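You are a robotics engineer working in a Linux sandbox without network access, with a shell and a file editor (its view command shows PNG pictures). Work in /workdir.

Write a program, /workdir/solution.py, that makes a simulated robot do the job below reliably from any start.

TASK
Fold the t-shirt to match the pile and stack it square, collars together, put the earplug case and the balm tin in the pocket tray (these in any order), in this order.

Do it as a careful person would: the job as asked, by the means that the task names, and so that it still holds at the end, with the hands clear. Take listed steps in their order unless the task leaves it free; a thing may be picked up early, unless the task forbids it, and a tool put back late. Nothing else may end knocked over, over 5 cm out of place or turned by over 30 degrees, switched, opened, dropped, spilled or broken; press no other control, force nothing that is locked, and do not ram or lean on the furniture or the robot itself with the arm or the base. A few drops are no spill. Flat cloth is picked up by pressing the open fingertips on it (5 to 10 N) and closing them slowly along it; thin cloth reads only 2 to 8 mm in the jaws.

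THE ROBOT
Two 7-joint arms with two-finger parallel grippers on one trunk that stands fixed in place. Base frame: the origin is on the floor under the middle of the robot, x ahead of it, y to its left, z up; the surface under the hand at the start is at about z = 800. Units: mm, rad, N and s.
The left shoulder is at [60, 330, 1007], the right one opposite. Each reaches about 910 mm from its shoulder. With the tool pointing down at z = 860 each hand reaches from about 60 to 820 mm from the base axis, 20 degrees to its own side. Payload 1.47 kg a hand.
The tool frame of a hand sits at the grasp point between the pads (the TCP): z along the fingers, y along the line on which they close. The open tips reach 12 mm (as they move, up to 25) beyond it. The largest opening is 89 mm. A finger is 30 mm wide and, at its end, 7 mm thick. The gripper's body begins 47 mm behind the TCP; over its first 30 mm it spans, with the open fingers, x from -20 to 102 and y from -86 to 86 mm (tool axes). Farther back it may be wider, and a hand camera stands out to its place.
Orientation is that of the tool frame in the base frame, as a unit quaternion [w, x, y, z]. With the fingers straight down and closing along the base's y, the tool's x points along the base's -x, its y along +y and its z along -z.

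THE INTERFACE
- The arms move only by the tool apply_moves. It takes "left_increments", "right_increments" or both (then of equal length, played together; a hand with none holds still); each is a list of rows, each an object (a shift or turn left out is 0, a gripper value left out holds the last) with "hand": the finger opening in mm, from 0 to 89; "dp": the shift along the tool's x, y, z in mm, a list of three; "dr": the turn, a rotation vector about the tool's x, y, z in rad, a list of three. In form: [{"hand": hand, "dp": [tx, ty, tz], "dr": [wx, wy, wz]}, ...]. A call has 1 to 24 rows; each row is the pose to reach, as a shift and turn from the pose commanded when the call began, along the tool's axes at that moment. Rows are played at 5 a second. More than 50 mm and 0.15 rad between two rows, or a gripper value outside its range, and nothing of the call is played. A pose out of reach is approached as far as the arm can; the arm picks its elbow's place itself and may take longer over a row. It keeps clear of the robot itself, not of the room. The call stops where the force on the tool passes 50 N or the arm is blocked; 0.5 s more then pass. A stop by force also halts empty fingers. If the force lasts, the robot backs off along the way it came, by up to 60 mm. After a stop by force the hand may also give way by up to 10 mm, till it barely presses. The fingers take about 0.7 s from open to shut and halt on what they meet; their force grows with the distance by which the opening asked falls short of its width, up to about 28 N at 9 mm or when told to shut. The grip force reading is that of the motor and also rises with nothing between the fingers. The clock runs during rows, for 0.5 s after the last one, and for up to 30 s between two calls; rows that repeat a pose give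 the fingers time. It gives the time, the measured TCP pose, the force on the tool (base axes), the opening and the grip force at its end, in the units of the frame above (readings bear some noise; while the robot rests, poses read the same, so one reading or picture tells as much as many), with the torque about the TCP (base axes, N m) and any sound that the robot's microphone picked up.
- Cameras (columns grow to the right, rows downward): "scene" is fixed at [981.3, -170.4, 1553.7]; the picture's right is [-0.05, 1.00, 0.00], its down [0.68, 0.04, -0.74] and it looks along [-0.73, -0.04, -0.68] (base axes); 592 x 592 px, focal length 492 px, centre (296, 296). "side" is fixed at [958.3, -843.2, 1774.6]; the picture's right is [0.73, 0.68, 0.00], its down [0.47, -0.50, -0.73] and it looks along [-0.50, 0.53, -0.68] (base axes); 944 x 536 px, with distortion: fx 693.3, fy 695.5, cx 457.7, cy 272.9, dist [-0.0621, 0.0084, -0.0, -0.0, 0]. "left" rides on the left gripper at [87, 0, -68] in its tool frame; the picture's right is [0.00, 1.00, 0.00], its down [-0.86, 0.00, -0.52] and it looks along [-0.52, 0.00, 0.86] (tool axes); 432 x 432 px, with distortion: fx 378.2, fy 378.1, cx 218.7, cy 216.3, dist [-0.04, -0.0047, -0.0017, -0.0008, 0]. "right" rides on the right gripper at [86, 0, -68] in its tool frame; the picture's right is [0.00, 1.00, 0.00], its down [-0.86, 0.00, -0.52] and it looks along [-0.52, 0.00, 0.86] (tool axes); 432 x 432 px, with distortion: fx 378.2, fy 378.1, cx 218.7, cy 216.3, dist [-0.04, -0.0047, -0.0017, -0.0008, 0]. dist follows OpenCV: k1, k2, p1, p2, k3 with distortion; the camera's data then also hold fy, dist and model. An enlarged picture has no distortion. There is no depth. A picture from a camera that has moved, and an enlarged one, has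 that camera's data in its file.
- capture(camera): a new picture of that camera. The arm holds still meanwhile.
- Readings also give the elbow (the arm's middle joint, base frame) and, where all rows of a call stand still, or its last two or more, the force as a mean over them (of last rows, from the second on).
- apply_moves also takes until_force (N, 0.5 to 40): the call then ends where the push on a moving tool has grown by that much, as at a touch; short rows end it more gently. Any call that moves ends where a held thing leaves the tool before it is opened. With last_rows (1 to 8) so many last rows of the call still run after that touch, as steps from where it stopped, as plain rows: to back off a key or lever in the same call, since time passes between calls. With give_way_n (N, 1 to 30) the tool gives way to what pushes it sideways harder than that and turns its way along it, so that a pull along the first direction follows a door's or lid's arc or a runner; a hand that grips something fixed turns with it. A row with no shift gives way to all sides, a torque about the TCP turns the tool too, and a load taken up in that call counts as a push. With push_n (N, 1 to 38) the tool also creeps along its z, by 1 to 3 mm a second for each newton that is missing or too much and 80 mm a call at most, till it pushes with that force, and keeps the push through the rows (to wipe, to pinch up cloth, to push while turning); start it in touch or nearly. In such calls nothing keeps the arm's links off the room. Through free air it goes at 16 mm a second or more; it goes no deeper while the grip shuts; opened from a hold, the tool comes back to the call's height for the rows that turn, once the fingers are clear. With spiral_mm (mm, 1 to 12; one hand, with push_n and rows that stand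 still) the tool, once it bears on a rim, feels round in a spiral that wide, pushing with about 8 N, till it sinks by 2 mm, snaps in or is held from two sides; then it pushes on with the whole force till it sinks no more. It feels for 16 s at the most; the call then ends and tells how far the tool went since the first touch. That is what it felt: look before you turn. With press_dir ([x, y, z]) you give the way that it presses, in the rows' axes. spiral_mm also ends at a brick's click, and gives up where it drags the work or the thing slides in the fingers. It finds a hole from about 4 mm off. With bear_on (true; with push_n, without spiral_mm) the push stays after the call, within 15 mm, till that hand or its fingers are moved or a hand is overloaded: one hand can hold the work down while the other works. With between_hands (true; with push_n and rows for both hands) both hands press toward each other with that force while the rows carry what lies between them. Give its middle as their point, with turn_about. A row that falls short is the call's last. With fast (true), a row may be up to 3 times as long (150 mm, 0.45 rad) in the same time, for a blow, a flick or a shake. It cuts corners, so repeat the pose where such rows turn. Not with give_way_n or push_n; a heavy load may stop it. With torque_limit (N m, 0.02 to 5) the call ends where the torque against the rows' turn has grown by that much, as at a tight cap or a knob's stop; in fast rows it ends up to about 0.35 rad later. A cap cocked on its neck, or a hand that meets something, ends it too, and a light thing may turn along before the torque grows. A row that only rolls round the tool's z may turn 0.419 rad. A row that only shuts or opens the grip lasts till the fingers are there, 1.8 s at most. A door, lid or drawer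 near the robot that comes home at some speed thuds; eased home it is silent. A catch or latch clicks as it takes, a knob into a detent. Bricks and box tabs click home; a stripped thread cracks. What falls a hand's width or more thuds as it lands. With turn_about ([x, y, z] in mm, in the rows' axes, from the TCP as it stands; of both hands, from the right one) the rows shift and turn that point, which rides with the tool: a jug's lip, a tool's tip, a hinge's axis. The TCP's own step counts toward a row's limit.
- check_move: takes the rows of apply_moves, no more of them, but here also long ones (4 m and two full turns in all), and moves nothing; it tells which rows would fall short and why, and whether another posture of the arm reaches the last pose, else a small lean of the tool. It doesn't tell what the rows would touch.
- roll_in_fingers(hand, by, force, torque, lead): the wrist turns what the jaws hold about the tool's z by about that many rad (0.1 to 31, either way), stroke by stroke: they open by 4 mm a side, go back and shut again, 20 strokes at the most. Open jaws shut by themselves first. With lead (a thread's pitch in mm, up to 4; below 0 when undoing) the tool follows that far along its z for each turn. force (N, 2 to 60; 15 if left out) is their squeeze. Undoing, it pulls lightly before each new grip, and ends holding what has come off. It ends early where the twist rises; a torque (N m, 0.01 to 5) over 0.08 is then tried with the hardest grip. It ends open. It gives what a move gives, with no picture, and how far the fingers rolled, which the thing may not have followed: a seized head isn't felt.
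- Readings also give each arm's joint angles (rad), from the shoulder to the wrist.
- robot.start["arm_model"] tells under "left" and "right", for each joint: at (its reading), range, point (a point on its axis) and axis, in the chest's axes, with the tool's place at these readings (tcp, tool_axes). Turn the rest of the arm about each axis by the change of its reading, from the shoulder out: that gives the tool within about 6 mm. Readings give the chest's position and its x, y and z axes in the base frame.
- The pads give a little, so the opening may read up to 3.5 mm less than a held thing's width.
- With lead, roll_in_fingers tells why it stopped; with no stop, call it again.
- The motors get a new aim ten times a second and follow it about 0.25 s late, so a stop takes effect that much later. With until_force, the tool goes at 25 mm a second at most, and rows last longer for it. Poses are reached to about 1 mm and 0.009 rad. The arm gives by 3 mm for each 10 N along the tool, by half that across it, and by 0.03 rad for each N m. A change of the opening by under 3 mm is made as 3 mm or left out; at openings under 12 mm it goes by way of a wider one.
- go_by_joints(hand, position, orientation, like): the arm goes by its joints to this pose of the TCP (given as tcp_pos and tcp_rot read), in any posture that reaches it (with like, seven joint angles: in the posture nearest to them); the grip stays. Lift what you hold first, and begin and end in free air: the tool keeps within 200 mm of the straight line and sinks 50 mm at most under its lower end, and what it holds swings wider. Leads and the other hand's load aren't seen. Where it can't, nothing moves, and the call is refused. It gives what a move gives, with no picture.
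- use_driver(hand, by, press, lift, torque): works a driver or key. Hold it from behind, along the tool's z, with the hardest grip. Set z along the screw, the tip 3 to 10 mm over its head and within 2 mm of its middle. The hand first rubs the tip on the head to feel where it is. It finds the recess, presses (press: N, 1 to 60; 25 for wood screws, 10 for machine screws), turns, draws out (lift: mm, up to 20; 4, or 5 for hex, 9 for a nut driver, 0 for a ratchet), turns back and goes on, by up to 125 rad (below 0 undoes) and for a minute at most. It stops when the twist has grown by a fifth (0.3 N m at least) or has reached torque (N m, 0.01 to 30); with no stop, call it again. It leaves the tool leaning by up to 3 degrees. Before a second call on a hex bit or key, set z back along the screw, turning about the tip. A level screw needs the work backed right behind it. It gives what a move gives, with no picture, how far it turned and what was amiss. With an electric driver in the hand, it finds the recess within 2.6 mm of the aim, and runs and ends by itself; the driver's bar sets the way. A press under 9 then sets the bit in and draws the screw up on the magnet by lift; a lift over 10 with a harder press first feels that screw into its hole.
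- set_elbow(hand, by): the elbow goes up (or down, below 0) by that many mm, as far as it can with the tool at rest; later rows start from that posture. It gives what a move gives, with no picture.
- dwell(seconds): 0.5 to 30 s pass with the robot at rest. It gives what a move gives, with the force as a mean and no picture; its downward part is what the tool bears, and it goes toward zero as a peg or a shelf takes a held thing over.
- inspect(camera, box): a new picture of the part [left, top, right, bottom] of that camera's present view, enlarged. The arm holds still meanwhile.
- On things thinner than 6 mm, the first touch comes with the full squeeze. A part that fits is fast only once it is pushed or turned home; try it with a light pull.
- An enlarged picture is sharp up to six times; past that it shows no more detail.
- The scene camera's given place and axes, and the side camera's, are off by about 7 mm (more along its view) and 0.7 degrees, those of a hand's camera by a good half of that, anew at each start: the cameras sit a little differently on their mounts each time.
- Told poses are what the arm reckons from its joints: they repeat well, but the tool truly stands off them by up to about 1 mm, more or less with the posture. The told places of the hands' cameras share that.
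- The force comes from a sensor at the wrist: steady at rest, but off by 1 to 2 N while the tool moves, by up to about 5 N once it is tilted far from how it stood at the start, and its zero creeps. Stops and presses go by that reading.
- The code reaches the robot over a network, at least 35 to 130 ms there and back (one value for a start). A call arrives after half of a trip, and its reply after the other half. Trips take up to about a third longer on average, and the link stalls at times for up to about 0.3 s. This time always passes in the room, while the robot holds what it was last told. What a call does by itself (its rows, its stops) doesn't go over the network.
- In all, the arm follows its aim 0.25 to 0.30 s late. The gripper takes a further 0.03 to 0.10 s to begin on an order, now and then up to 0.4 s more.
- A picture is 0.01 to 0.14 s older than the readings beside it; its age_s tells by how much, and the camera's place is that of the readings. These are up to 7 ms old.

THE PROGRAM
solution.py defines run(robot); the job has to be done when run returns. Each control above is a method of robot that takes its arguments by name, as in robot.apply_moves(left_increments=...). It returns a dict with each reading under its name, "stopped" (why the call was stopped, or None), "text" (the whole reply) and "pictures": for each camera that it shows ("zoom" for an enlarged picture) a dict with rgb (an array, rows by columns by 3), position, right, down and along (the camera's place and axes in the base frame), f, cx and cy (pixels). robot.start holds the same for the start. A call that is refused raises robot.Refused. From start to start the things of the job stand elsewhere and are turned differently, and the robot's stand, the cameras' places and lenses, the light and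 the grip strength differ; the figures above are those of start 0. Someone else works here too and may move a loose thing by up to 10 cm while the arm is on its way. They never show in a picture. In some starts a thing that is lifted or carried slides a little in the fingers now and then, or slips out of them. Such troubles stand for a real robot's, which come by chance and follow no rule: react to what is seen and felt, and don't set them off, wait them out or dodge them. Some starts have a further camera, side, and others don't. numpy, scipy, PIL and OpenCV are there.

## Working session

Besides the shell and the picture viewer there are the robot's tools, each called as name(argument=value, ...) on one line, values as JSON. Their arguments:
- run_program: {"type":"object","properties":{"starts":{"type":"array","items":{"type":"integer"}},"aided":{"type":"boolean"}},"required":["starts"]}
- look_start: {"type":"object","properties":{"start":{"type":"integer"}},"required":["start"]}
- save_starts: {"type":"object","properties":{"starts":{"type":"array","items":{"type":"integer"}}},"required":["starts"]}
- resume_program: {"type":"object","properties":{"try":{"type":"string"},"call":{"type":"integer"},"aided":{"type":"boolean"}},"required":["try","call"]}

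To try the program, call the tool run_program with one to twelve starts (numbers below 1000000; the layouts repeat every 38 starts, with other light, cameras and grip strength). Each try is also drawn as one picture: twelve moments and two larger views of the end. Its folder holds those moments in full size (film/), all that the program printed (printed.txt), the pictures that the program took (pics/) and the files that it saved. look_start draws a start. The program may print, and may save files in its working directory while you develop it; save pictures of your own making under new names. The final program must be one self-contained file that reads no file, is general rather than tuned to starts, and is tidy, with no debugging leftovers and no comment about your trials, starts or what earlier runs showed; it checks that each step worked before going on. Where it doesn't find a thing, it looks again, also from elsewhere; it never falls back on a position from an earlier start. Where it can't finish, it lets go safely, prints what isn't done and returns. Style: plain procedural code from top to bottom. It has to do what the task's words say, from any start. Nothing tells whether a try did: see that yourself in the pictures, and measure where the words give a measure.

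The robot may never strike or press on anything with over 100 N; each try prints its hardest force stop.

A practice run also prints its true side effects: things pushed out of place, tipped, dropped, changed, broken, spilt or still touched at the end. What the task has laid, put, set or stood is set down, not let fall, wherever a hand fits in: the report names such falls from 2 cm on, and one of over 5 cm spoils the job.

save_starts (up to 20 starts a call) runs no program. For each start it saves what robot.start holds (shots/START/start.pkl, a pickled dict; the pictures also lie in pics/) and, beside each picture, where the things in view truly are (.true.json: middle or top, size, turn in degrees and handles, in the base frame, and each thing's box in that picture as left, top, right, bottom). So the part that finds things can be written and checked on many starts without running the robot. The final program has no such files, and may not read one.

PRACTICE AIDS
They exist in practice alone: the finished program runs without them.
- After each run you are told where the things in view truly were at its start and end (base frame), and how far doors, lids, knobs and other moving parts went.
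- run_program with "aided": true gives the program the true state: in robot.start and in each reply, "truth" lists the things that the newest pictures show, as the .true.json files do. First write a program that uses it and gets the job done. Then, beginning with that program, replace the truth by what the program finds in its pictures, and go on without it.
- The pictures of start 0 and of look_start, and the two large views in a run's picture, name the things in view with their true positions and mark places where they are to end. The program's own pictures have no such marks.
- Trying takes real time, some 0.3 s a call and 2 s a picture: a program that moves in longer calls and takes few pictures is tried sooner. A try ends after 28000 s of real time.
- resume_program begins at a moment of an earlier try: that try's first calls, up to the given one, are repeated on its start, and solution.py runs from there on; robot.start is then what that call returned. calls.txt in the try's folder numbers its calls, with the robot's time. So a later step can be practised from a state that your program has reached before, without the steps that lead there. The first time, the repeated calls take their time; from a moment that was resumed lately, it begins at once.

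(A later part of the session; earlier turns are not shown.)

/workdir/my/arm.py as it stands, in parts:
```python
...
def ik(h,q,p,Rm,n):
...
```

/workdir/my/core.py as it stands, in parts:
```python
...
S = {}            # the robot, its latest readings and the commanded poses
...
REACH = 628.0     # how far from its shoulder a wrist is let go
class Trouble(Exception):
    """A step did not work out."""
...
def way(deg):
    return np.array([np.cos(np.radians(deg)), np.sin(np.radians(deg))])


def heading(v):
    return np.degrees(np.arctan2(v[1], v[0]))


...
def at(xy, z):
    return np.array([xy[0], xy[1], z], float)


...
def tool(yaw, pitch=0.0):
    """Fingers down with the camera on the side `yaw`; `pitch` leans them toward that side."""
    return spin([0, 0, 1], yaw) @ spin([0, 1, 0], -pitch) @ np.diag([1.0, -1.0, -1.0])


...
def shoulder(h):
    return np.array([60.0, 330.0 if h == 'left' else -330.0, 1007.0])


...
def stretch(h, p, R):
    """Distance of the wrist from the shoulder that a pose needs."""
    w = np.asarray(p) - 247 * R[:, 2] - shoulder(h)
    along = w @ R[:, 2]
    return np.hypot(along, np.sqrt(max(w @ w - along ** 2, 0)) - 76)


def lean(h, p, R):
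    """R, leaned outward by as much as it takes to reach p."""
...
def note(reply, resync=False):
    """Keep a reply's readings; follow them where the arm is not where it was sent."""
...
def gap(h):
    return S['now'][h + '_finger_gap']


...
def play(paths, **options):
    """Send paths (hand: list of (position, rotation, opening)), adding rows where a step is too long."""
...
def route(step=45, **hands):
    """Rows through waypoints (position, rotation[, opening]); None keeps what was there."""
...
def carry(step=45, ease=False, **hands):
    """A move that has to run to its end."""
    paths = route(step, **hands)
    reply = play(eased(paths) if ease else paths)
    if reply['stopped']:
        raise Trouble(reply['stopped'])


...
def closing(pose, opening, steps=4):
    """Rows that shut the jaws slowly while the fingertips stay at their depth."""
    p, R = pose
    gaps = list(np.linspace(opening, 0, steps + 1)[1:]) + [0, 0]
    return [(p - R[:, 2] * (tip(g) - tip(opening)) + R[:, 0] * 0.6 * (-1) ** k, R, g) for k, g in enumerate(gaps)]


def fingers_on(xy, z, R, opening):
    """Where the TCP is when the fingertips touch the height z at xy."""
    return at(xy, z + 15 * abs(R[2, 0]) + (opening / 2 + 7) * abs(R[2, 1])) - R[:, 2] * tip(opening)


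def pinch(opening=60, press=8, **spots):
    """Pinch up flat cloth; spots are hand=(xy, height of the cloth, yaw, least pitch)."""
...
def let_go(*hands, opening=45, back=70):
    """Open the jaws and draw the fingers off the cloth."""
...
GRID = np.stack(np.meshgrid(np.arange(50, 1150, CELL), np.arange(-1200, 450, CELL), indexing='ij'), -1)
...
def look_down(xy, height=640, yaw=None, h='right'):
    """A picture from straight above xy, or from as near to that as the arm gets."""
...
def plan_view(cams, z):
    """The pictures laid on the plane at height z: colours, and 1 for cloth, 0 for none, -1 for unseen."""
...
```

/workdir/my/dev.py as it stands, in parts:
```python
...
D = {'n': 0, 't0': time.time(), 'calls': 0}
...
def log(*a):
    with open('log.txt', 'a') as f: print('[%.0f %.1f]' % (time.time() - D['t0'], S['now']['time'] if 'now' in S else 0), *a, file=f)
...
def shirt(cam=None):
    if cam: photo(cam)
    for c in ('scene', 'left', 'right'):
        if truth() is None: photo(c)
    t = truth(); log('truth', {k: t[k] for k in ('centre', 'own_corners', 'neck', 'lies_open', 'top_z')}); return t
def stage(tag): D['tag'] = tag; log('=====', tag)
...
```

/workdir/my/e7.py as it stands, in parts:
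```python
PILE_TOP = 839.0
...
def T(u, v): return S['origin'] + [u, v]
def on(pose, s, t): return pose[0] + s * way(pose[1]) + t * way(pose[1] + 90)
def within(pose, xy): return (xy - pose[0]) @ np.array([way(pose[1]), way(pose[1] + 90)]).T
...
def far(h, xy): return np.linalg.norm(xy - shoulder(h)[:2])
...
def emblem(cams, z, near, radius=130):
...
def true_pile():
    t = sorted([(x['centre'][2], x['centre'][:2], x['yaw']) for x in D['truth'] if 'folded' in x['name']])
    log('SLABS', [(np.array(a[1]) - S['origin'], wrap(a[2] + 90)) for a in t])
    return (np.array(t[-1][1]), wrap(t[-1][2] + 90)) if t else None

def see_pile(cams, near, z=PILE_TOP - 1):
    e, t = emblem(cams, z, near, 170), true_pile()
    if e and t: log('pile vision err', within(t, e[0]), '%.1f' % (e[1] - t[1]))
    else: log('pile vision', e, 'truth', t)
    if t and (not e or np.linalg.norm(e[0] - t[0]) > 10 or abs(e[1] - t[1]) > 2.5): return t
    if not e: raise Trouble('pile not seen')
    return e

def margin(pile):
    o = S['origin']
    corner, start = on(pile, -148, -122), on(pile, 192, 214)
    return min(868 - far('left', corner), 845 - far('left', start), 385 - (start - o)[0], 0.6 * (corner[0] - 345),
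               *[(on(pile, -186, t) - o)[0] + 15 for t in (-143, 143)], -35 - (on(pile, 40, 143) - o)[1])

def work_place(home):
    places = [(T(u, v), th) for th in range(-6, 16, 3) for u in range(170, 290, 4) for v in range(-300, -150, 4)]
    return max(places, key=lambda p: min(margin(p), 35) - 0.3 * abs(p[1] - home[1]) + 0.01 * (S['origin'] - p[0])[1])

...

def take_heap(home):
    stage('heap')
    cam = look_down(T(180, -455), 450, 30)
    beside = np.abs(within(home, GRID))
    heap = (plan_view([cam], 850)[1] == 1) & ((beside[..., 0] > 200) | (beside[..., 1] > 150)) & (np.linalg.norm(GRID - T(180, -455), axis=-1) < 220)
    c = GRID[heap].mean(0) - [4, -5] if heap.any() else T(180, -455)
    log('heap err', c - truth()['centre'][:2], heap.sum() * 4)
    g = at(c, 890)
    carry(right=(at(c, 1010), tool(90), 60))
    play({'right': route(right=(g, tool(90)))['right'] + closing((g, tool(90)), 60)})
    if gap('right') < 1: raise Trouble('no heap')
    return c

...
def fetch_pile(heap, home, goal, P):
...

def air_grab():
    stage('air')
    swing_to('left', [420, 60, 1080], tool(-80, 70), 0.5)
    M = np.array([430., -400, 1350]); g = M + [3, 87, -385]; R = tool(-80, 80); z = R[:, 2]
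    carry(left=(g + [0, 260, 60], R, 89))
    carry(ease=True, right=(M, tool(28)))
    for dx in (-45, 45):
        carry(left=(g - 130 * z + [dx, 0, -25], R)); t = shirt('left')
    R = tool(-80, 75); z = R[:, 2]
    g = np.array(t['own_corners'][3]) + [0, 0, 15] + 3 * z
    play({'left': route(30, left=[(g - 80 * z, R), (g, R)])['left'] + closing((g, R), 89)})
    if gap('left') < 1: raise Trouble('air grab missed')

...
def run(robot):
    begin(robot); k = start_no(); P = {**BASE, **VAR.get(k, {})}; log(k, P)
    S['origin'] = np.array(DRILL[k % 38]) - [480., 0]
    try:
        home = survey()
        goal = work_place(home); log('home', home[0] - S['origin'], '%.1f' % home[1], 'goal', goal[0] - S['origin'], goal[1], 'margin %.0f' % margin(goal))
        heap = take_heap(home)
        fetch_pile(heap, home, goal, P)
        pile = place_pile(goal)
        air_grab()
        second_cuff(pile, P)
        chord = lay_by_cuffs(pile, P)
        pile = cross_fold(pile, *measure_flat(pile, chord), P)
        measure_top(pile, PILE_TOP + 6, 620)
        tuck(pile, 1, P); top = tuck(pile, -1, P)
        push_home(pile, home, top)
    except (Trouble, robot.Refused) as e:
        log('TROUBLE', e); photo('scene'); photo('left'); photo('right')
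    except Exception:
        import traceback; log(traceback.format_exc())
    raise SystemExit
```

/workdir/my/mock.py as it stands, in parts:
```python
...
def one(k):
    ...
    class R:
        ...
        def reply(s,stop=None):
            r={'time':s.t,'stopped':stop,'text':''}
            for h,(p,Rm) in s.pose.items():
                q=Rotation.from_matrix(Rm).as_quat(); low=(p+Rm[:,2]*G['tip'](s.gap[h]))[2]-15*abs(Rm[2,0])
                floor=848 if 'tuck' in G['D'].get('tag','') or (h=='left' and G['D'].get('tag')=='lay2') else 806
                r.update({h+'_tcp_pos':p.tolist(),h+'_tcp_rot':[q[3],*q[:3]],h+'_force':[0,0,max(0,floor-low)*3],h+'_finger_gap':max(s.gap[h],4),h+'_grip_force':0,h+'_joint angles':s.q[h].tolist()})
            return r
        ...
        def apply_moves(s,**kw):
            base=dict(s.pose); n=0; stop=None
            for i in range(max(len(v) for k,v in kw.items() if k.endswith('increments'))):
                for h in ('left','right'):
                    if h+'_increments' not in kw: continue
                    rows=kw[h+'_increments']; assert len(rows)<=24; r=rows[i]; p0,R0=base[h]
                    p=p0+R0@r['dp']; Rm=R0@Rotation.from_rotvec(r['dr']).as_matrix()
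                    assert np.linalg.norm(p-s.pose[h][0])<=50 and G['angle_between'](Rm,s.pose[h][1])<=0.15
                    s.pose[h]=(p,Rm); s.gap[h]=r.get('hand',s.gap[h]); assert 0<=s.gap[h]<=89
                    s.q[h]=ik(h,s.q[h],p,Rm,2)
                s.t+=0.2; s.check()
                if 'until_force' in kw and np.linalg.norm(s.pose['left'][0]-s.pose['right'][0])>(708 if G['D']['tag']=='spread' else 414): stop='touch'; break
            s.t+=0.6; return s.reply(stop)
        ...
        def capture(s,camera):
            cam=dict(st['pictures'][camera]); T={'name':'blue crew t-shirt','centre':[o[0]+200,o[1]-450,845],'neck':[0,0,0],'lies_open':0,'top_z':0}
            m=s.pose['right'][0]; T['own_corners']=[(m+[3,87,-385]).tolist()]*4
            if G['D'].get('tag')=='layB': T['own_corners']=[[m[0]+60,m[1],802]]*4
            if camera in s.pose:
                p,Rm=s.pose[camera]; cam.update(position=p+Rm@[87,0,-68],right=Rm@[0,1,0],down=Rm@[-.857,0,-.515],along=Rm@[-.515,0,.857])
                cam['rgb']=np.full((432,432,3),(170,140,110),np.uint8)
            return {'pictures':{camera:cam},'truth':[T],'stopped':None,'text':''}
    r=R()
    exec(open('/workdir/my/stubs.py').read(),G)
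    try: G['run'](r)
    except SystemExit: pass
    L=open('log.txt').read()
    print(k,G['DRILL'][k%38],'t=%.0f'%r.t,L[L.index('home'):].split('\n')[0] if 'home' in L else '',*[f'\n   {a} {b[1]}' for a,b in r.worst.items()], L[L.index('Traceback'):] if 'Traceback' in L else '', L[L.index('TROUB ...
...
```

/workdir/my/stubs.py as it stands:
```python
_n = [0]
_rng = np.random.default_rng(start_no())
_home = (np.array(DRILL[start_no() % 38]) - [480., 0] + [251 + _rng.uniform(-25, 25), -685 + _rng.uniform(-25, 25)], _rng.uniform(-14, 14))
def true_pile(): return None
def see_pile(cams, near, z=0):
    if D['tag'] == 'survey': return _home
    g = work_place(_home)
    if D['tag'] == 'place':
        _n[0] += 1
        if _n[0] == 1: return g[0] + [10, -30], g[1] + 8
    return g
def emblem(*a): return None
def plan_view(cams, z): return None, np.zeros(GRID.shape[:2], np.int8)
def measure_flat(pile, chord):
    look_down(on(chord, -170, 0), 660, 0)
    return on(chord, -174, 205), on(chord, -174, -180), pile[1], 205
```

View /workdir/my/m1.png

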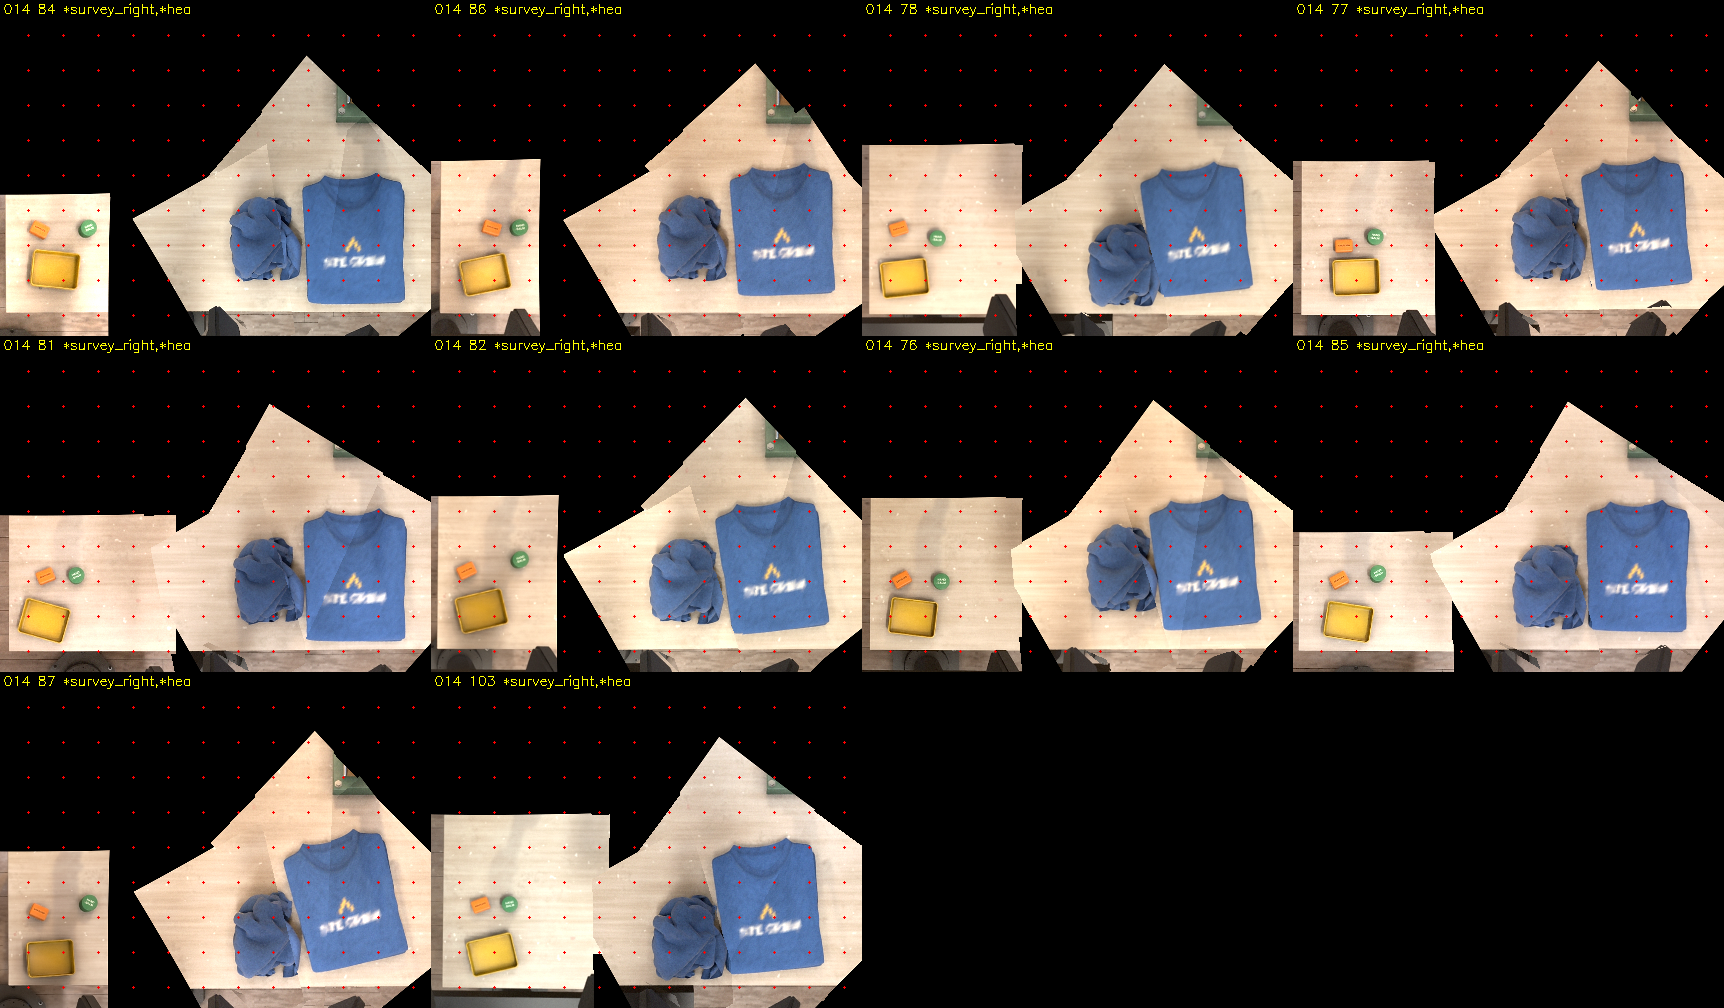

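```bash
cd /workdir; python3 - <<'EOF'
s=open('my/e7.py').read()
a=s.index('def take_heap'); b=s.index('def air_grab')
s=s[:a]+'''def take_heap(pile, near):
    stage('heap')
    cam = look_down(near, 450, 30)
    beside = np.abs(within(pile, GRID))
    heap = (plan_view([cam], 850)[1] == 1) & ((beside[..., 0] > 200) | (beside[..., 1] > 150)) & (np.linalg.norm(GRID - near, axis=-1) < 220)
    c = GRID[heap].mean(0) - [4, -5] if heap.any() else near
    t = shirt(); log('heap err', c - t['centre'][:2], heap.sum() * 4)
    g = at(c, t['top_z'] - 53)
    carry(right=(at(c, 1010), tool(90), 60))
    play({'right': route(right=(g, tool(90)))['right'] + closing((g, tool(90)), 60)})
    if gap('right') < 1: raise Trouble('no heap')
    return c

def pressing(h, xy, z, R, opening):
    for _ in range(3):
        p = fingers_on(xy, z, R, opening); R = lean(h, p, R)
    return p, R

def slide(h, pile, goal, spot, push=15):
    turn, shift = goal[1] - pile[1], goal[0] - pile[0]
    detour = np.sqrt(max((9 * turn) ** 2 - shift @ shift, 0)) / 2
    side = way(heading(shift) + 90); side = side * np.sign(side @ way(-30))
    stops = [pile, ((pile[0] + goal[0]) / 2 + detour * side, pile[1] + turn / 2), goal]
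    last = goal[0] - stops[1][0]; stops[2] = (goal[0] + 6 * way(heading(last)), goal[1])
    spots = [on(p, *spot) for p in stops]
    yaw = heading(spots[0] - shoulder(h)[:2])
    for pitch in range(0, 56, 3):
        poses = [(fingers_on(xy, PILE_TOP + 3, R, 89), R) for xy, R in zip(spots, [tool(yaw + p[1] - pile[1], pitch) for p in stops])]
        if max(stretch(h, *p) for p in poses) < REACH - 5: break
    carry(**{h: [(poses[0][0] + [0, 0, 110], poses[0][1], 89), poses[0]]})
    def down(): return (S[h][1].T @ [0, 0, -1]).tolist()
    play({h: [(*S[h], None)] * 7}, push_n=push, press_dir=down()); note(S['now'], True)
    sink = S[h][0][2] - poses[0][0][2]; log('sink %.0f' % sink)
    reply = play(route(24, **{h: [(p + [0, 0, sink], R) for p, R in poses[1:]]}), push_n=push, press_dir=down()); note(S['now'], True)
    if reply['stopped']: raise Trouble(reply['stopped'])
    carry(**{h: (S[h][0] + [0, 0, 110], None)})

ASIDE = ([430, -540, 1350], tool(28))
def fetch_loaded(home, goal, P):
    heap = take_heap(home, T(180, -455))
    stage('fetch')
    apex = (-130, -80); a = on(home, *apex); R = tool(28)
    start = max((on(home, s, 45) for s in range(40, 131, 10) if far('right', on(home, s, 45)) < 815 or s == 40), key=lambda p: p[0])
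    carry(right=[(at(heap, 1050), None), (at(heap, 1270), R), (at(start, 1250), R), (at(start + (a - start) * 0.45, 1030), R), (at(start + (a - start) * 0.8, 915), R),
                 pressing('right', a, PILE_TOP + 14, R, 18)])
    let_go('right', opening=35, back=70)
    look_down(on(home, -40, 0), 450); shirt()
    slide('right', home, goal, (-125, 80))
    look_down(on(goal, -60, -30), 450, 20); shirt(); t = true_pile()
    if t: log('slide err', within(goal, t[0]), '%.1f' % (t[1] - goal[1]))
    stage('regrab')
    a = on(goal, *apex); yaw = 28 + goal[1] - home[1]
    pinch(60, right=(a + P['into'] * way(heading(start - on(home, *apex))), PILE_TOP + 10, yaw, 0))
    carry(ease=True, right=[(at(a + [60, 30], 1050), None), (at(a + [100, 0], 1290), R), ASIDE])

def fetch_pushing(home, goal, P):
    stage('fetch')
    heap = np.array(shirt('right')['centre'][:2])
    stop = (np.array([(goal[0][0] + home[0][0]) / 2, T(0, -350)[1]]), (goal[1] + home[1]) / 2)
    slide('right', home, stop, (-70, -10))
    pile = see_pile([look_down(on(stop, -30, 60), 500, 0)], stop[0]); log('slide err', within(stop, pile[0]), '%.1f' % (pile[1] - stop[1]))
    heap = take_heap(pile, heap + stop[0] - home[0])
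    carry(ease=True, right=[(at(heap, 1050), None), (at(heap, 1290), tool(28)), ASIDE])

def place_pile(goal):
    stage('place'); near = goal[0] + [0, -40]
    for k in range(3):
        pile = see_pile([look_down(near + [-30, 0], 420, heading(goal[0] - shoulder('left')[:2]), 'left')], near); near = goal[0]
        log('pile off', within(goal, pile[0]), '%.1f' % (pile[1] - goal[1]), 'margin %.0f of %.0f' % (margin(pile), margin(goal)))
        if margin(pile) > min(margin(goal) - 7, 8) or k == 2: return pile
        slide('left', pile, goal, (-100, 80))

'''+s[b:]
s=s.replace("""        heap = take_heap(home)
        fetch_pile(heap, home, goal, P)
""","""        (fetch_loaded if P['F'] == 'A' else fetch_pushing)(home, goal, P)
""")
a=s.index('BASE = '); b=s.index('def run')
s=s[:a]+'''BASE = dict(end=130, F='A', into=0, B=1, tilt=15, near=35, inset=122, open=45, path=1)
VAR = {84: dict(), 86: dict(B=3, open=30, near=28, into=12), 78: dict(B=3, path=2), 77: dict(open=30, near=28, path=2, F='L'),
       81: dict(B=3, F='L'), 82: dict(path=2, into=12), 76: dict(B=3, open=30, near=28), 85: dict(open=30, near=28, into=12),
       87: dict(B=3, path=2, open=60, near=42, F='L'), 103: dict(open=60, near=42, F='L')}
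'''+s[b:]
s=s.replace("e, t = emblem(cams, z, near, 170), true_pile()","e, t = emblem(cams, z, near, 200), true_pile()")
open('my/e7.py','w').write(s)
s=open('my/stubs.py').read()
s=s.replace("    g = work_place(_home)\n","    g = work_place(_home)\n    if D['tag'] == 'fetch': return near, g[1]\n").replace("if _n[0] == 1: return g[0] + [10, -30], g[1] + 8","if _n[0] == 1: return np.array([g[0][0] + 20, T(0, -350)[1]]), g[1] + 8")
open('my/stubs.py','w').write(s)
s=open('my/mock.py').read()
s=s.replace("'top_z':0}","'top_z':943}").replace("s.q[h]=ik(h,s.q[h],p,Rm,2)","s.q[h]=ik(h,s.q[h],p,Rm,4)").replace("if 'tuck' in G['D'].get('tag','') or","if G['D'].get('tag','')[:4] in ('tuck','regr') or")
open('my/mock.py','w').write(s)
EOF
cat my/core.py my/dev.py my/e7.py > solution.py; (python3 my/mock.py solution.py 84 86 78 77 81 > /tmp/a.txt 2>&1 &  python3 my/mock.py solution.py 82 76 85 87 103 > /tmp/b.txt 2>&1; wait); cat /tmp/a.txt /tmp/b.txt
```

```text
84 (837, -190) t=234 home [ 263. -665.] 7.0 goal [ 178. -176.] -3 margin -3 
   ('place', 'link low left') 849 at [ 444. -460.  861.]  
86 (737, -190) t=233 home [ 257. -701.] 3.2 goal [ 210. -176.] 6 margin -8 
   ('layB', 'arms') 29 hand-elbow at [ 297. -366. 1230.] [ 327. -696. 1225.] q [0.1, 0.2, -1.2, 1.2, 0.2, 1.9, -0.7] 
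   ('lay2', 'arms') 33 j7-elbow at [ 252. -155.  992.] [ 285. -587.  995.] q [-1.4, -0.6, 0.4, 2.5, 0.5, 1.2, 0.2] 
   ('tuckR', 'arms') 20 fore2-sh at [ 324. -490.  878.] [ 586. -476.  884.] q [-0.9, 0.4, 0.7, 1.8, -0.3, 1.0, -1.7] 
   ('home', 'limit right') j1 -3.05 at [ 465. -833. 1142.] 
   ('home', 'err right') 23 at [ 459. -855. 1177.]  
78 (687, -40) t=230 home [ 247. -664.] 0.5 goal [ 254. -288.] 15 margin 1 
   ('lay2', 'arms') 19 j7-upper at [ 206. -162.  957.] [ 317. -578.  960.] q [-1.4, -0.5, 0.4, 2.5, 0.5, 1.1, 0.1] 
   ('tuckR', 'arms') 34 fore2-sh at [ 347. -473.  879.] [ 596. -418.  884.] q [-0.8, 0.4, 0.7, 1.9, -0.3, 1.0, -1.8]  
77 (737, -90) t=210 home [ 265. -682.] -7.2 goal [ 234. -208.] 15 margin 21  
81 (787, 10) t=209 home [ 248. -699.] 11.5 goal [ 230. -280.] 15 margin 25 
   ('tuckL', 'arms') 31 hand-fore2 at [ 415. -387. 1104.] [ 664. -332. 1109.] q [-0.3, 0.6, 0.6, 0.9, -0.3, 1.7, -1.7]  
82 (737, -140) t=230 home [ 276. -667.] -7.9 goal [ 222. -196.] 9 margin 4  
76 (737, -40) t=229 home [ 266. -661.] 5.1 goal [ 234. -256.] 15 margin 21  
85 (837, -40) t=227 home [ 228. -686.] -1.0 goal [ 230. -208.] 15 margin 24 
   ('tuckL', 'arms') 29 hand-fore2 at [ 458. -366. 1104.] [ 714. -310. 1109.] q [-0.3, 0.6, 0.5, 0.9, -0.3, 1.5, -1.7]  
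87 (787, -190) t=212 home [ 255. -671.] -9.2 goal [ 186. -180.] 0 margin -2  
103 (687, 10) t=211 home [ 242. -699.] -8.9 goal [ 254. -300.] 15 margin 1 
   ('lay2', 'arms') 29 j7-elbow at [ 216. -114.  992.] [ 317. -540.  995.] q [-1.3, -0.7, 0.4, 2.5, 0.5, 1.2, 0.2] 
   ('tuckL', 'arms') 34 fore2-elbow at [ 346. -405. 1104.] [ 588. -352. 1109.] q [-0.6, 0.2, 0.7, 1.4, -0.2, 1.6, -1.8]  
```

run_program(starts=[84,86,78,77,81,82,76,85,87,103], aided=true)

```text
start 84: the program ran to its end; ended at 113 s after 55 calls; force stops 0; side effects: crew pile was pushed out of place; crew tee is still touched; picture: runs/015_start84/film.png
truly, at the start (base frame, mm): blue crew t-shirt middle [562.0, -657.0, 845.0], its own corners (two of the hem, then the upper outer ends) [[456.0, -671.0, 808.0], [573.0, -649.0, 801.0], [463.0, -728.0, 801.0], [486.0, -602.0, 801.0]], the middle of its top edge [691.0, -681.0, 803.0], 12% lying open; earplug case middle [593.0, -25.0, 810.0], turned -117.0 degrees; pocket tray top [479.0, -67.0, 804.0], turned -96.0 degrees; balm tin middle [596.0, -161.0, 810.0], turned -68.0 degrees
truly, at the end (base frame, mm): blue crew t-shirt middle [509.0, -701.0, 967.0], its own corners (two of the hem, then the upper outer ends) [[555.0, -720.0, 902.0], [525.0, -713.0, 801.0], [467.0, -717.0, 801.0], [565.0, -651.0, 898.0]], the middle of its top edge [516.0, -744.0, 867.0], 9% lying open; earplug case middle [593.0, -25.0, 810.0], turned -117.0 degrees; pocket tray top [479.0, -67.0, 804.0], turned -96.0 degrees; balm tin middle [596.0, -161.0, 810.0], turned -68.0 degrees; folded crew t-shirt middle [519.0, -372.0, 829.0], turned -96.0 degrees; folded crew t-shirt middle [510.0, -389.0, 809.0], turned -98.0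 degrees; drill driver chuck middle [837.0, -190.0, 1007.0], turned to -0.0 degrees (shut 0.0, open 360.0)
truly, parts that move: drill driver chuck turns from 0 (shut) to 360 (open) degrees: -0 at the start, -0 to -0 on the way, -0 at the end

start 86: the program ran to its end; ended at 116 s after 55 calls; force stops 0; side effects: crew pile was pushed out of place; crew tee is still touched; picture: runs/015_start86/film.png
truly, at the start (base frame, mm): blue crew t-shirt middle [468.0, -648.0, 845.0], its own corners (two of the hem, then the upper outer ends) [[360.0, -654.0, 808.0], [479.0, -641.0, 801.0], [363.0, -711.0, 801.0], [396.0, -587.0, 801.0]], the middle of its top edge [594.0, -682.0, 803.0], 12% lying open; earplug case middle [504.0, -73.0, 810.0], turned -107.0 degrees; pocket tray top [373.0, -54.0, 804.0], turned -78.0 degrees; balm tin middle [506.0, -150.0, 810.0], turned -83.0 degrees; pocket tray middle [373.0, -54.0, 812.0], turned -78.0 degrees
truly, at the end (base frame, mm): blue crew t-shirt middle [516.0, -502.0, 850.0], its own corners (two of the hem, then the upper outer ends) [[497.0, -488.0, 847.0], [367.0, -629.0, 808.0], [391.0, -624.0, 802.0], [711.0, -334.0, 801.0]], the middle of its top edge [403.0, -469.0, 841.0], 23% lying open; earplug case middle [504.0, -73.0, 810.0], turned -107.0 degrees; pocket tray top [373.0, -54.0, 804.0], turned -78.0 degrees; balm tin middle [506.0, -150.0, 810.0], turned -83.0 degrees; folded crew t-shirt middle [466.0, -363.0, 829.0], turned -85.0 degrees; folded crew t-shirt middle [471.0, -367.0, 809.0], turned -87.0 degrees; drill driver chuck middle [737.0, -190.0, 1007.0], turned to -0.0 degrees (shut 0.0, open 360.0); drill driver trigger middle [832.0, -190.0, 959.0], slid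 to -0.0 (shut 0.0, open 8.0); drill driver battery release button middle [806.0, -190.0, 838.0], slid to -0.0 (shut 0.0, open 4.0); pocket tray middle [373.0, -54.0, 812.0], turned -78.0 degrees; drill driver middle [845.0, -190.0, 944.0], turned 90.0 degrees; drill driver direction switch middle [862.0, -194.0, 974.0], slid to 0.0 (shut 0.0, open 8.0); drill driver battery middle [865.0, -190.0, 826.0], turned 90.0 degrees
truly, parts that move: drill driver chuck turns from 0 (shut) to 360 (open) degrees: -0 at the start, -0 to -0 on the way, -0 at the end; arbor press ram slides from 0 (shut) to 40 (open) mm: -0 at the start, -0 to -0 on the way, -0 at the end; glue gun switch turns from -8 (shut) to 8 (open) degrees: -8 at the start, -8 to -8 on the way, -8 at the end; glue gun trigger slides from 0 (shut) to 12 (open) mm: -0 at the start, -0 to -0 on the way, -0 at the end; fluted dowel slides from 0 (shut) to 25 (open) mm: 0 at the start, 0 to 0 on the way, 0 at the end; arbor press lever turns from 0 (shut) to 100 (open) degrees: -0 at the start, -0 to -0 on the way, -0 at the end; drill driver trigger slides from 0 (shut) to 8 (open) mm: -0 at the start, -0 to -0 on the way, -0 at the end; drill driver battery release button slides from 0 (shut) to 4 (open) mm: -0 at the start, -0 to -0 on the way, -0 at the end

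start 78: the program ran to its end; ended at 77 s after 39 calls; force stops 0; side effects: crew pile was pushed out of place; crew pile was pushed out of place; crew pile is still touched; crew tee is still touched; picture: runs/015_start78/film.png
truly, at the start (base frame, mm): blue crew t-shirt middle [347.0, -491.0, 845.0], its own corners (two of the hem, then the upper outer ends) [[240.0, -500.0, 808.0], [359.0, -485.0, 801.0], [244.0, -556.0, 802.0], [275.0, -432.0, 801.0]], the middle of its top edge [475.0, -524.0, 803.0], 11% lying open; earplug case middle [455.0, 133.0, 810.0], turned -73.0 degrees; pocket tray top [316.0, 116.0, 804.0], turned -84.0 degrees; balm tin middle [427.0, 25.0, 810.0], turned -95.0 degrees; pocket tray middle [316.0, 116.0, 812.0], turned -84.0 degrees; drill driver chuck middle [687.0, -40.0, 1007.0], turned to -0.0 degrees (shut 0.0, open 360.0)
truly, at the end (base frame, mm): blue crew t-shirt middle [418.0, -555.0, 1128.0], its own corners (two of the hem, then the upper outer ends) [[462.0, -529.0, 1083.0], [396.0, -546.0, 877.0], [412.0, -590.0, 870.0], [501.0, -480.0, 1106.0]], the middle of its top edge [424.0, -604.0, 1051.0], 9% lying open; earplug case middle [455.0, 133.0, 810.0], turned -73.0 degrees; pocket tray top [316.0, 116.0, 804.0], turned -84.0 degrees; balm tin middle [427.0, 25.0, 810.0], turned -95.0 degrees; folded crew t-shirt middle [459.0, -391.0, 828.0], turned -94.0 degrees; folded crew t-shirt middle [375.0, -455.0, 809.0], turned -110.0 degrees; pocket tray middle [316.0, 116.0, 812.0], turned -84.0 degrees; drill driver chuck middle [687.0, -40.0, 1007.0], turned to -0.0 degrees (shut 0.0, open 360.0)
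truly, parts that move: drill driver chuck turns from 0 (shut) to 360 (open) degrees: -0 at the start, -0 to -0 on the way, -0 at the end; arbor press ram slides from 0 (shut) to 40 (open) mm: -0 at the start, -0 to -0 on the way, -0 at the end; fluted dowel slides from 0 (shut) to 25 (open) mm: 0 at the start, 0 to 0 on the way, 0 at the end; glue gun switch turns from -8 (shut) to 8 (open) degrees: -8 at the start, -8 to -8 on the way, -8 at the end; glue gun trigger slides from 0 (shut) to 12 (open) mm: -0 at the start, -0 to -0 on the way, -0 at the end

start 77: the program ran to its end; ended at 135 s after 71 calls; force stops 0; side effects: crew pile was pushed out of place; crew tee is still touched; picture: runs/015_start77/film.png
truly, at the start (base frame, mm): blue crew t-shirt middle [462.0, -534.0, 845.0], its own corners (two of the hem, then the upper outer ends) [[354.0, -541.0, 808.0], [473.0, -527.0, 801.0], [358.0, -598.0, 801.0], [390.0, -473.0, 801.0]], the middle of its top edge [589.0, -567.0, 803.0], 12% lying open; earplug case middle [458.0, 48.0, 810.0], turned -88.0 degrees; pocket tray top [370.0, 14.0, 804.0], turned -88.0 degrees; balm tin middle [483.0, -41.0, 810.0], turned -97.0 degrees; pocket tray middle [370.0, 14.0, 812.0], turned -88.0 degrees; drill driver chuck middle [737.0, -90.0, 1007.0], turned to -0.0 degrees (shut 0.0, open 360.0)
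truly, at the end (base frame, mm): blue crew t-shirt middle [646.0, -277.0, 1085.0], its own corners (two of the hem, then the upper outer ends) [[550.0, -77.0, 942.0], [673.0, -488.0, 944.0], [671.0, -540.0, 1018.0], [576.0, -43.0, 995.0]], the middle of its top edge [654.0, -291.0, 895.0], 11% lying open; earplug case middle [458.0, 48.0, 810.0], turned -88.0 degrees; pocket tray top [370.0, 14.0, 804.0], turned -88.0 degrees; balm tin middle [483.0, -41.0, 810.0], turned -97.0 degrees; drill driver chuck middle [737.0, -90.0, 1007.0], turned to -0.0 degrees (shut 0.0, open 360.0); drill driver trigger middle [832.0, -90.0, 959.0], slid to -0.0 (shut 0.0, open 8.0); drill driver direction switch middle [862.0, -94.0, 974.0], slid to 0.0 (shut 0.0, open 8.0); drill driver middle [845.0, -90.0, 944.0], turned 90.0 degrees
truly, parts that move: drill driver chuck turns from 0 (shut) to 360 (open) degrees: -0 at the start, -0 to -0 on the way, -0 at the end; glue gun trigger slides from 0 (shut) to 12 (open) mm: -0 at the start, -0 to -0 on the way, -0 at the end; glue gun switch turns from -8 (shut) to 8 (open) degrees: -8 at the start, -8 to -8 on the way, -8 at the end; fluted dowel slides from 0 (shut) to 25 (open) mm: 0 at the start, 0 to 0 on the way, 0 at the end; arbor press ram slides from 0 (shut) to 40 (open) mm: -0 at the start, -0 to -0 on the way, -0 at the end; drill driver trigger slides from 0 (shut) to 8 (open) mm: -0 at the start, -0 to -0 on the way, -0 at the end; drill driver battery release button slides from 0 (shut) to 4 (open) mm: -0 at the start, -0 to -0 on the way, -0 at the end; drill driver direction switch slides from 0 (shut) to 8 (open) mm: 0 at the start, 0 to 0 on the way, 0 at the end

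start 81: the program ran to its end; ended at 118 s after 61 calls; force stops 0; side effects: crew pile was pushed out of place; crew pile was pushed out of place; picture: runs/015_start81/film.png
truly, at the start (base frame, mm): blue crew t-shirt middle [501.0, -472.0, 845.0], its own corners (two of the hem, then the upper outer ends) [[395.0, -491.0, 808.0], [512.0, -464.0, 801.0], [405.0, -546.0, 801.0], [423.0, -420.0, 801.0]], the middle of its top edge [631.0, -491.0, 803.0], 12% lying open; earplug case middle [525.0, 161.0, 810.0], turned -68.0 degrees; pocket tray top [398.0, 164.0, 804.0], turned -106.0 degrees; balm tin middle [526.0, 74.0, 810.0], turned -64.0 degrees; pocket tray middle [398.0, 164.0, 812.0], turned -106.0 degrees; drill driver chuck middle [787.0, 10.0, 1007.0], turned to -0.0 degrees (shut 0.0, open 360.0)
truly, at the end (base frame, mm): blue crew t-shirt middle [537.0, -335.0, 818.0], its own corners (two of the hem, then the upper outer ends) [[291.0, -149.0, 683.0], [289.0, -616.0, 738.0], [729.0, -641.0, 814.0], [607.0, 23.0, 809.0]], the middle of its top edge [585.0, -337.0, 845.0], 59% lying open; earplug case middle [525.0, 161.0, 810.0], turned -68.0 degrees; pocket tray top [398.0, 164.0, 804.0], turned -106.0 degrees; balm tin middle [526.0, 74.0, 810.0], turned -64.0 degrees; pocket tray middle [398.0, 164.0, 812.0], turned -106.0 degrees
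truly, parts that move: drill driver chuck turns from 0 (shut) to 360 (open) degrees: -0 at the start, -0 to -0 on the way, -0 at the end; drill driver trigger slides from 0 (shut) to 8 (open) mm: -0 at the start, -0 to -0 on the way, -0 at the end; drill driver battery release button slides from 0 (shut) to 4 (open) mm: -0 at the start, -0 to -0 on the way, -0 at the end; drill driver direction switch slides from 0 (shut) to 8 (open) mm: 0 at the start, 0 to 0 on the way, 0 at the end; fluted dowel slides from 0 (shut) to 25 (open) mm: 0 at the start, 0 to 0 on the way, 0 at the end; arbor press ram slides from 0 (shut) to 40 (open) mm: -0 at the start, -0 to -0 on the way, -0 at the end; spare battery release button slides from 0 (shut) to 4 (open) mm: -0 at the start, -0 to -0 on the way, -0 at the end

start 82: the program ran to its end; ended at 132 s after 65 calls; force stops 0; side effects: crew pile was pushed out of place; crew pile was pushed out of place; crew tee is still touched; picture: runs/015_start82/film.png
truly, at the start (base frame, mm): blue crew t-shirt middle [449.0, -580.0, 845.0], its own corners (two of the hem, then the upper outer ends) [[341.0, -582.0, 808.0], [461.0, -574.0, 801.0], [342.0, -639.0, 801.0], [380.0, -516.0, 801.0]], the middle of its top edge [574.0, -620.0, 803.0], 12% lying open; earplug case middle [480.0, 40.0, 810.0], turned -64.0 degrees; pocket tray top [368.0, -1.0, 804.0], turned -76.0 degrees; balm tin middle [511.0, -108.0, 810.0], turned -71.0 degrees; pocket tray middle [368.0, -1.0, 812.0], turned -76.0 degrees
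truly, at the end (base frame, mm): blue crew t-shirt middle [417.0, -558.0, 1222.0], its own corners (two of the hem, then the upper outer ends) [[397.0, -463.0, 899.0], [480.0, -726.0, 1048.0], [502.0, -733.0, 1174.0], [340.0, -160.0, 1323.0]], the middle of its top edge [414.0, -510.0, 1160.0], 11% lying open; earplug case middle [480.0, 40.0, 810.0], turned -64.0 degrees; pocket tray top [368.0, -1.0, 804.0], turned -76.0 degrees; balm tin middle [511.0, -108.0, 810.0], turned -71.0 degrees
truly, parts that move: drill driver chuck turns from 0 (shut) to 360 (open) degrees: -0 at the start, -0 to -0 on the way, -0 at the end; drill driver battery release button slides from 0 (shut) to 4 (open) mm: -0 at the start, -0 to -0 on the way, -0 at the end; drill driver trigger slides from 0 (shut) to 8 (open) mm: -0 at the start, -0 to -0 on the way, -0 at the end; drill driver direction switch slides from 0 (shut) to 8 (open) mm: 0 at the start, 0 to 0 on the way, 0 at the end

start 76: the program ran to its end; ended at 76 s after 38 calls; force stops 0; side effects: crew pile was pushed out of place; crew pile was pushed out of place; crew pile is still touched; crew tee is still touched; picture: runs/015_start76/film.png
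truly, at the start (base frame, mm): blue crew t-shirt middle [480.0, -499.0, 845.0], its own corners (two of the hem, then the upper outer ends) [[373.0, -510.0, 808.0], [492.0, -492.0, 801.0], [379.0, -567.0, 801.0], [406.0, -442.0, 801.0]], the middle of its top edge [609.0, -528.0, 803.0], 11% lying open; earplug case middle [461.0, 128.0, 810.0], turned -61.0 degrees; pocket tray top [355.0, 95.0, 804.0], turned -97.0 degrees; balm tin middle [456.0, 17.0, 810.0], turned -90.0 degrees; pocket tray middle [355.0, 95.0, 812.0], turned -97.0 degrees; drill driver chuck middle [737.0, -40.0, 1007.0], turned to -0.0 degrees (shut 0.0, open 360.0)
truly, at the end (base frame, mm): blue crew t-shirt middle [418.0, -554.0, 1125.0], its own corners (two of the hem, then the upper outer ends) [[469.0, -574.0, 1077.0], [349.0, -509.0, 874.0], [408.0, -588.0, 878.0], [518.0, -492.0, 1122.0]], the middle of its top edge [430.0, -621.0, 1071.0], 10% lying open; earplug case middle [461.0, 128.0, 810.0], turned -61.0 degrees; pocket tray top [355.0, 95.0, 804.0], turned -97.0 degrees; balm tin middle [456.0, 17.0, 810.0], turned -90.0 degrees; folded crew t-shirt middle [512.0, -361.0, 828.0], turned -87.0 degrees; folded crew t-shirt middle [361.0, -394.0, 809.0], turned -105.0 degrees; pocket tray middle [355.0, 95.0, 812.0], turned -97.0 degrees; drill driver chuck middle [737.0, -40.0, 1007.0], turned to -0.0 degrees (shut 0.0, open 360.0)
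truly, parts that move: drill driver chuck turns from 0 (shut) to 360 (open) degrees: -0 at the start, -0 to -0 on the way, -0 at the end; arbor press ram slides from 0 (shut) to 40 (open) mm: -0 at the start, -0 to -0 on the way, -0 at the end; glue gun switch turns from -8 (shut) to 8 (open) degrees: -8 at the start, -8 to -8 on the way, -8 at the end; fluted dowel slides from 0 (shut) to 25 (open) mm: 0 at the start, 0 to 0 on the way, 0 at the end; glue gun trigger slides from 0 (shut) to 12 (open) mm: -0 at the start, -0 to -0 on the way, -0 at the end

start 85: the program ran to its end; ended at 98 s after 50 calls; force stops 0; side effects: crew pile was pushed out of place; crew tee is still touched; picture: runs/015_start85/film.png
truly, at the start (base frame, mm): blue crew t-shirt middle [536.0, -487.0, 845.0], its own corners (two of the hem, then the upper outer ends) [[428.0, -493.0, 808.0], [547.0, -480.0, 801.0], [431.0, -549.0, 801.0], [464.0, -426.0, 801.0]], the middle of its top edge [662.0, -521.0, 803.0], 11% lying open; earplug case middle [560.0, 103.0, 810.0], turned -61.0 degrees; pocket tray top [441.0, 76.0, 804.0], turned -98.0 degrees; balm tin middle [579.0, -6.0, 810.0], turned -65.0 degrees
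truly, at the end (base frame, mm): blue crew t-shirt middle [560.0, -597.0, 993.0], its own corners (two of the hem, then the upper outer ends) [[627.0, -646.0, 835.0], [461.0, -496.0, 806.0], [574.0, -631.0, 805.0], [642.0, -510.0, 993.0]], the middle of its top edge [548.0, -653.0, 933.0], 11% lying open; earplug case middle [560.0, 103.0, 810.0], turned -61.0 degrees; pocket tray top [441.0, 76.0, 804.0], turned -98.0 degrees; balm tin middle [579.0, -6.0, 810.0], turned -65.0 degrees; folded crew t-shirt middle [575.0, -259.0, 829.0], turned -80.0 degrees; folded crew t-shirt middle [588.0, -306.0, 809.0], turned -83.0 degrees; drill driver chuck middle [837.0, -40.0, 1007.0], turned to -0.0 degrees (shut 0.0, open 360.0)
truly, parts that move: drill driver chuck turns from 0 (shut) to 360 (open) degrees: -0 at the start, -0 to -0 on the way, -0 at the end

start 87: the program ran to its end; ended at 120 s after 59 calls; force stops 0; side effects: crew pile was pushed out of place; picture: runs/015_start87/film.png
truly, at the start (base frame, mm): blue crew t-shirt middle [458.0, -665.0, 845.0], its own corners (two of the hem, then the upper outer ends) [[350.0, -676.0, 808.0], [469.0, -658.0, 801.0], [356.0, -733.0, 801.0], [383.0, -608.0, 801.0]], the middle of its top edge [586.0, -694.0, 803.0], 11% lying open; earplug case middle [520.0, -17.0, 810.0], turned -114.0 degrees; pocket tray top [388.0, -47.0, 804.0], turned -86.0 degrees; balm tin middle [544.0, -158.0, 810.0], turned -115.0 degrees; pocket tray middle [388.0, -47.0, 812.0], turned -86.0 degrees; drill driver chuck middle [787.0, -190.0, 1007.0], turned to -0.0 degrees (shut 0.0, open 360.0)
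truly, at the end (base frame, mm): blue crew t-shirt middle [481.0, -442.0, 807.0], its own corners (two of the hem, then the upper outer ends) [[279.0, -217.0, 665.0], [292.0, -646.0, 624.0], [638.0, -791.0, 807.0], [607.0, -116.0, 813.0]], the middle of its top edge [519.0, -456.0, 845.0], 52% lying open; earplug case middle [520.0, -17.0, 810.0], turned -114.0 degrees; pocket tray top [388.0, -47.0, 804.0], turned -86.0 degrees; balm tin middle [544.0, -158.0, 810.0], turned -115.0 degrees
truly, parts that move: drill driver chuck turns from 0 (shut) to 360 (open) degrees: -0 at the start, -0 to -0 on the way, -0 at the end; glue gun trigger slides from 0 (shut) to 12 (open) mm: -0 at the start, -0 to -0 on the way, -0 at the end; glue gun switch turns from -8 (shut) to 8 (open) degrees: -8 at the start, -8 to -8 on the way, -8 at the end; fluted dowel slides from 0 (shut) to 25 (open) mm: 0 at the start, 0 to 0 on the way, 0 at the end; drill driver battery release button slides from 0 (shut) to 4 (open) mm: -0 at the start, -0 to -0 on the way, -0 at the end; drill driver trigger slides from 0 (shut) to 8 (open) mm: -0 at the start, -0 to -0 on the way, -0 at the end; drill driver direction switch slides from 0 (shut) to 8 (open) mm: 0 at the start, 0 to 0 on the way, 0 at the end; arbor press ram slides from 0 (shut) to 40 (open) mm: -0 at the start, -0 to -0 on the way, -0 at the end

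start 103: the program ran to its end; ended at 137 s after 75 calls; force stops 0; side effects: crew pile was pushed out of place; crew tee is still touched; picture: runs/015_start103/film.png
truly, at the start (base frame, mm): blue crew t-shirt middle [343.0, -437.0, 845.0], its own corners (two of the hem, then the upper outer ends) [[236.0, -446.0, 808.0], [355.0, -430.0, 801.0], [241.0, -503.0, 801.0], [271.0, -378.0, 801.0]], the middle of its top edge [471.0, -468.0, 803.0], 11% lying open; earplug case middle [448.0, 159.0, 810.0], turned -70.0 degrees; pocket tray top [309.0, 125.0, 804.0], turned -76.0 degrees; balm tin middle [451.0, 77.0, 810.0], turned -78.0 degrees; drill driver chuck middle [687.0, 10.0, 1007.0], turned to -0.0 degrees (shut 0.0, open 360.0); pocket tray middle [309.0, 125.0, 812.0], turned -76.0 degrees
truly, at the end (base frame, mm): blue crew t-shirt middle [611.0, -267.0, 1071.0], its own corners (two of the hem, then the upper outer ends) [[507.0, -81.0, 944.0], [650.0, -496.0, 961.0], [657.0, -530.0, 989.0], [534.0, -36.0, 969.0]], the middle of its top edge [617.0, -267.0, 873.0], 11% lying open; earplug case middle [448.0, 159.0, 810.0], turned -70.0 degrees; pocket tray top [309.0, 125.0, 804.0], turned -76.0 degrees; balm tin middle [451.0, 77.0, 810.0], turned -78.0 degrees; drill driver chuck middle [687.0, 10.0, 1007.0], turned to -0.0 degrees (shut 0.0, open 360.0); drill driver direction switch middle [812.0, 6.0, 974.0], slid to 0.0 (shut 0.0, open 8.0); drill driver middle [795.0, 10.0, 944.0], turned 90.0 degrees; arbor press ram middle [825.0, -730.0, 990.0], slid to -0.0 (shut 0.0, open 40.0)
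truly, parts that move: drill driver chuck turns from 0 (shut) to 360 (open) degrees: -0 at the start, -0 to -0 on the way, -0 at the end; arbor press ram slides from 0 (shut) to 40 (open) mm: -0 at the start, -0 to -0 on the way, -0 at the end; glue gun trigger slides from 0 (shut) to 12 (open) mm: -0 at the start, -0 to -0 on the way, -0 at the end; glue gun switch turns from -8 (shut) to 8 (open) degrees: -8 at the start, -8 to -8 on the way, -8 at the end; drill driver battery release button slides from 0 (shut) to 4 (open) mm: -0 at the start, -0 to -0 on the way, -0 at the end; fluted dowel slides from 0 (shut) to 25 (open) mm: 0 at the start, 0 to 0 on the way, 0 at the end; drill driver direction switch slides from 0 (shut) to 8 (open) mm: 0 at the start, 0 to 0 on the way, 0 at the end
```

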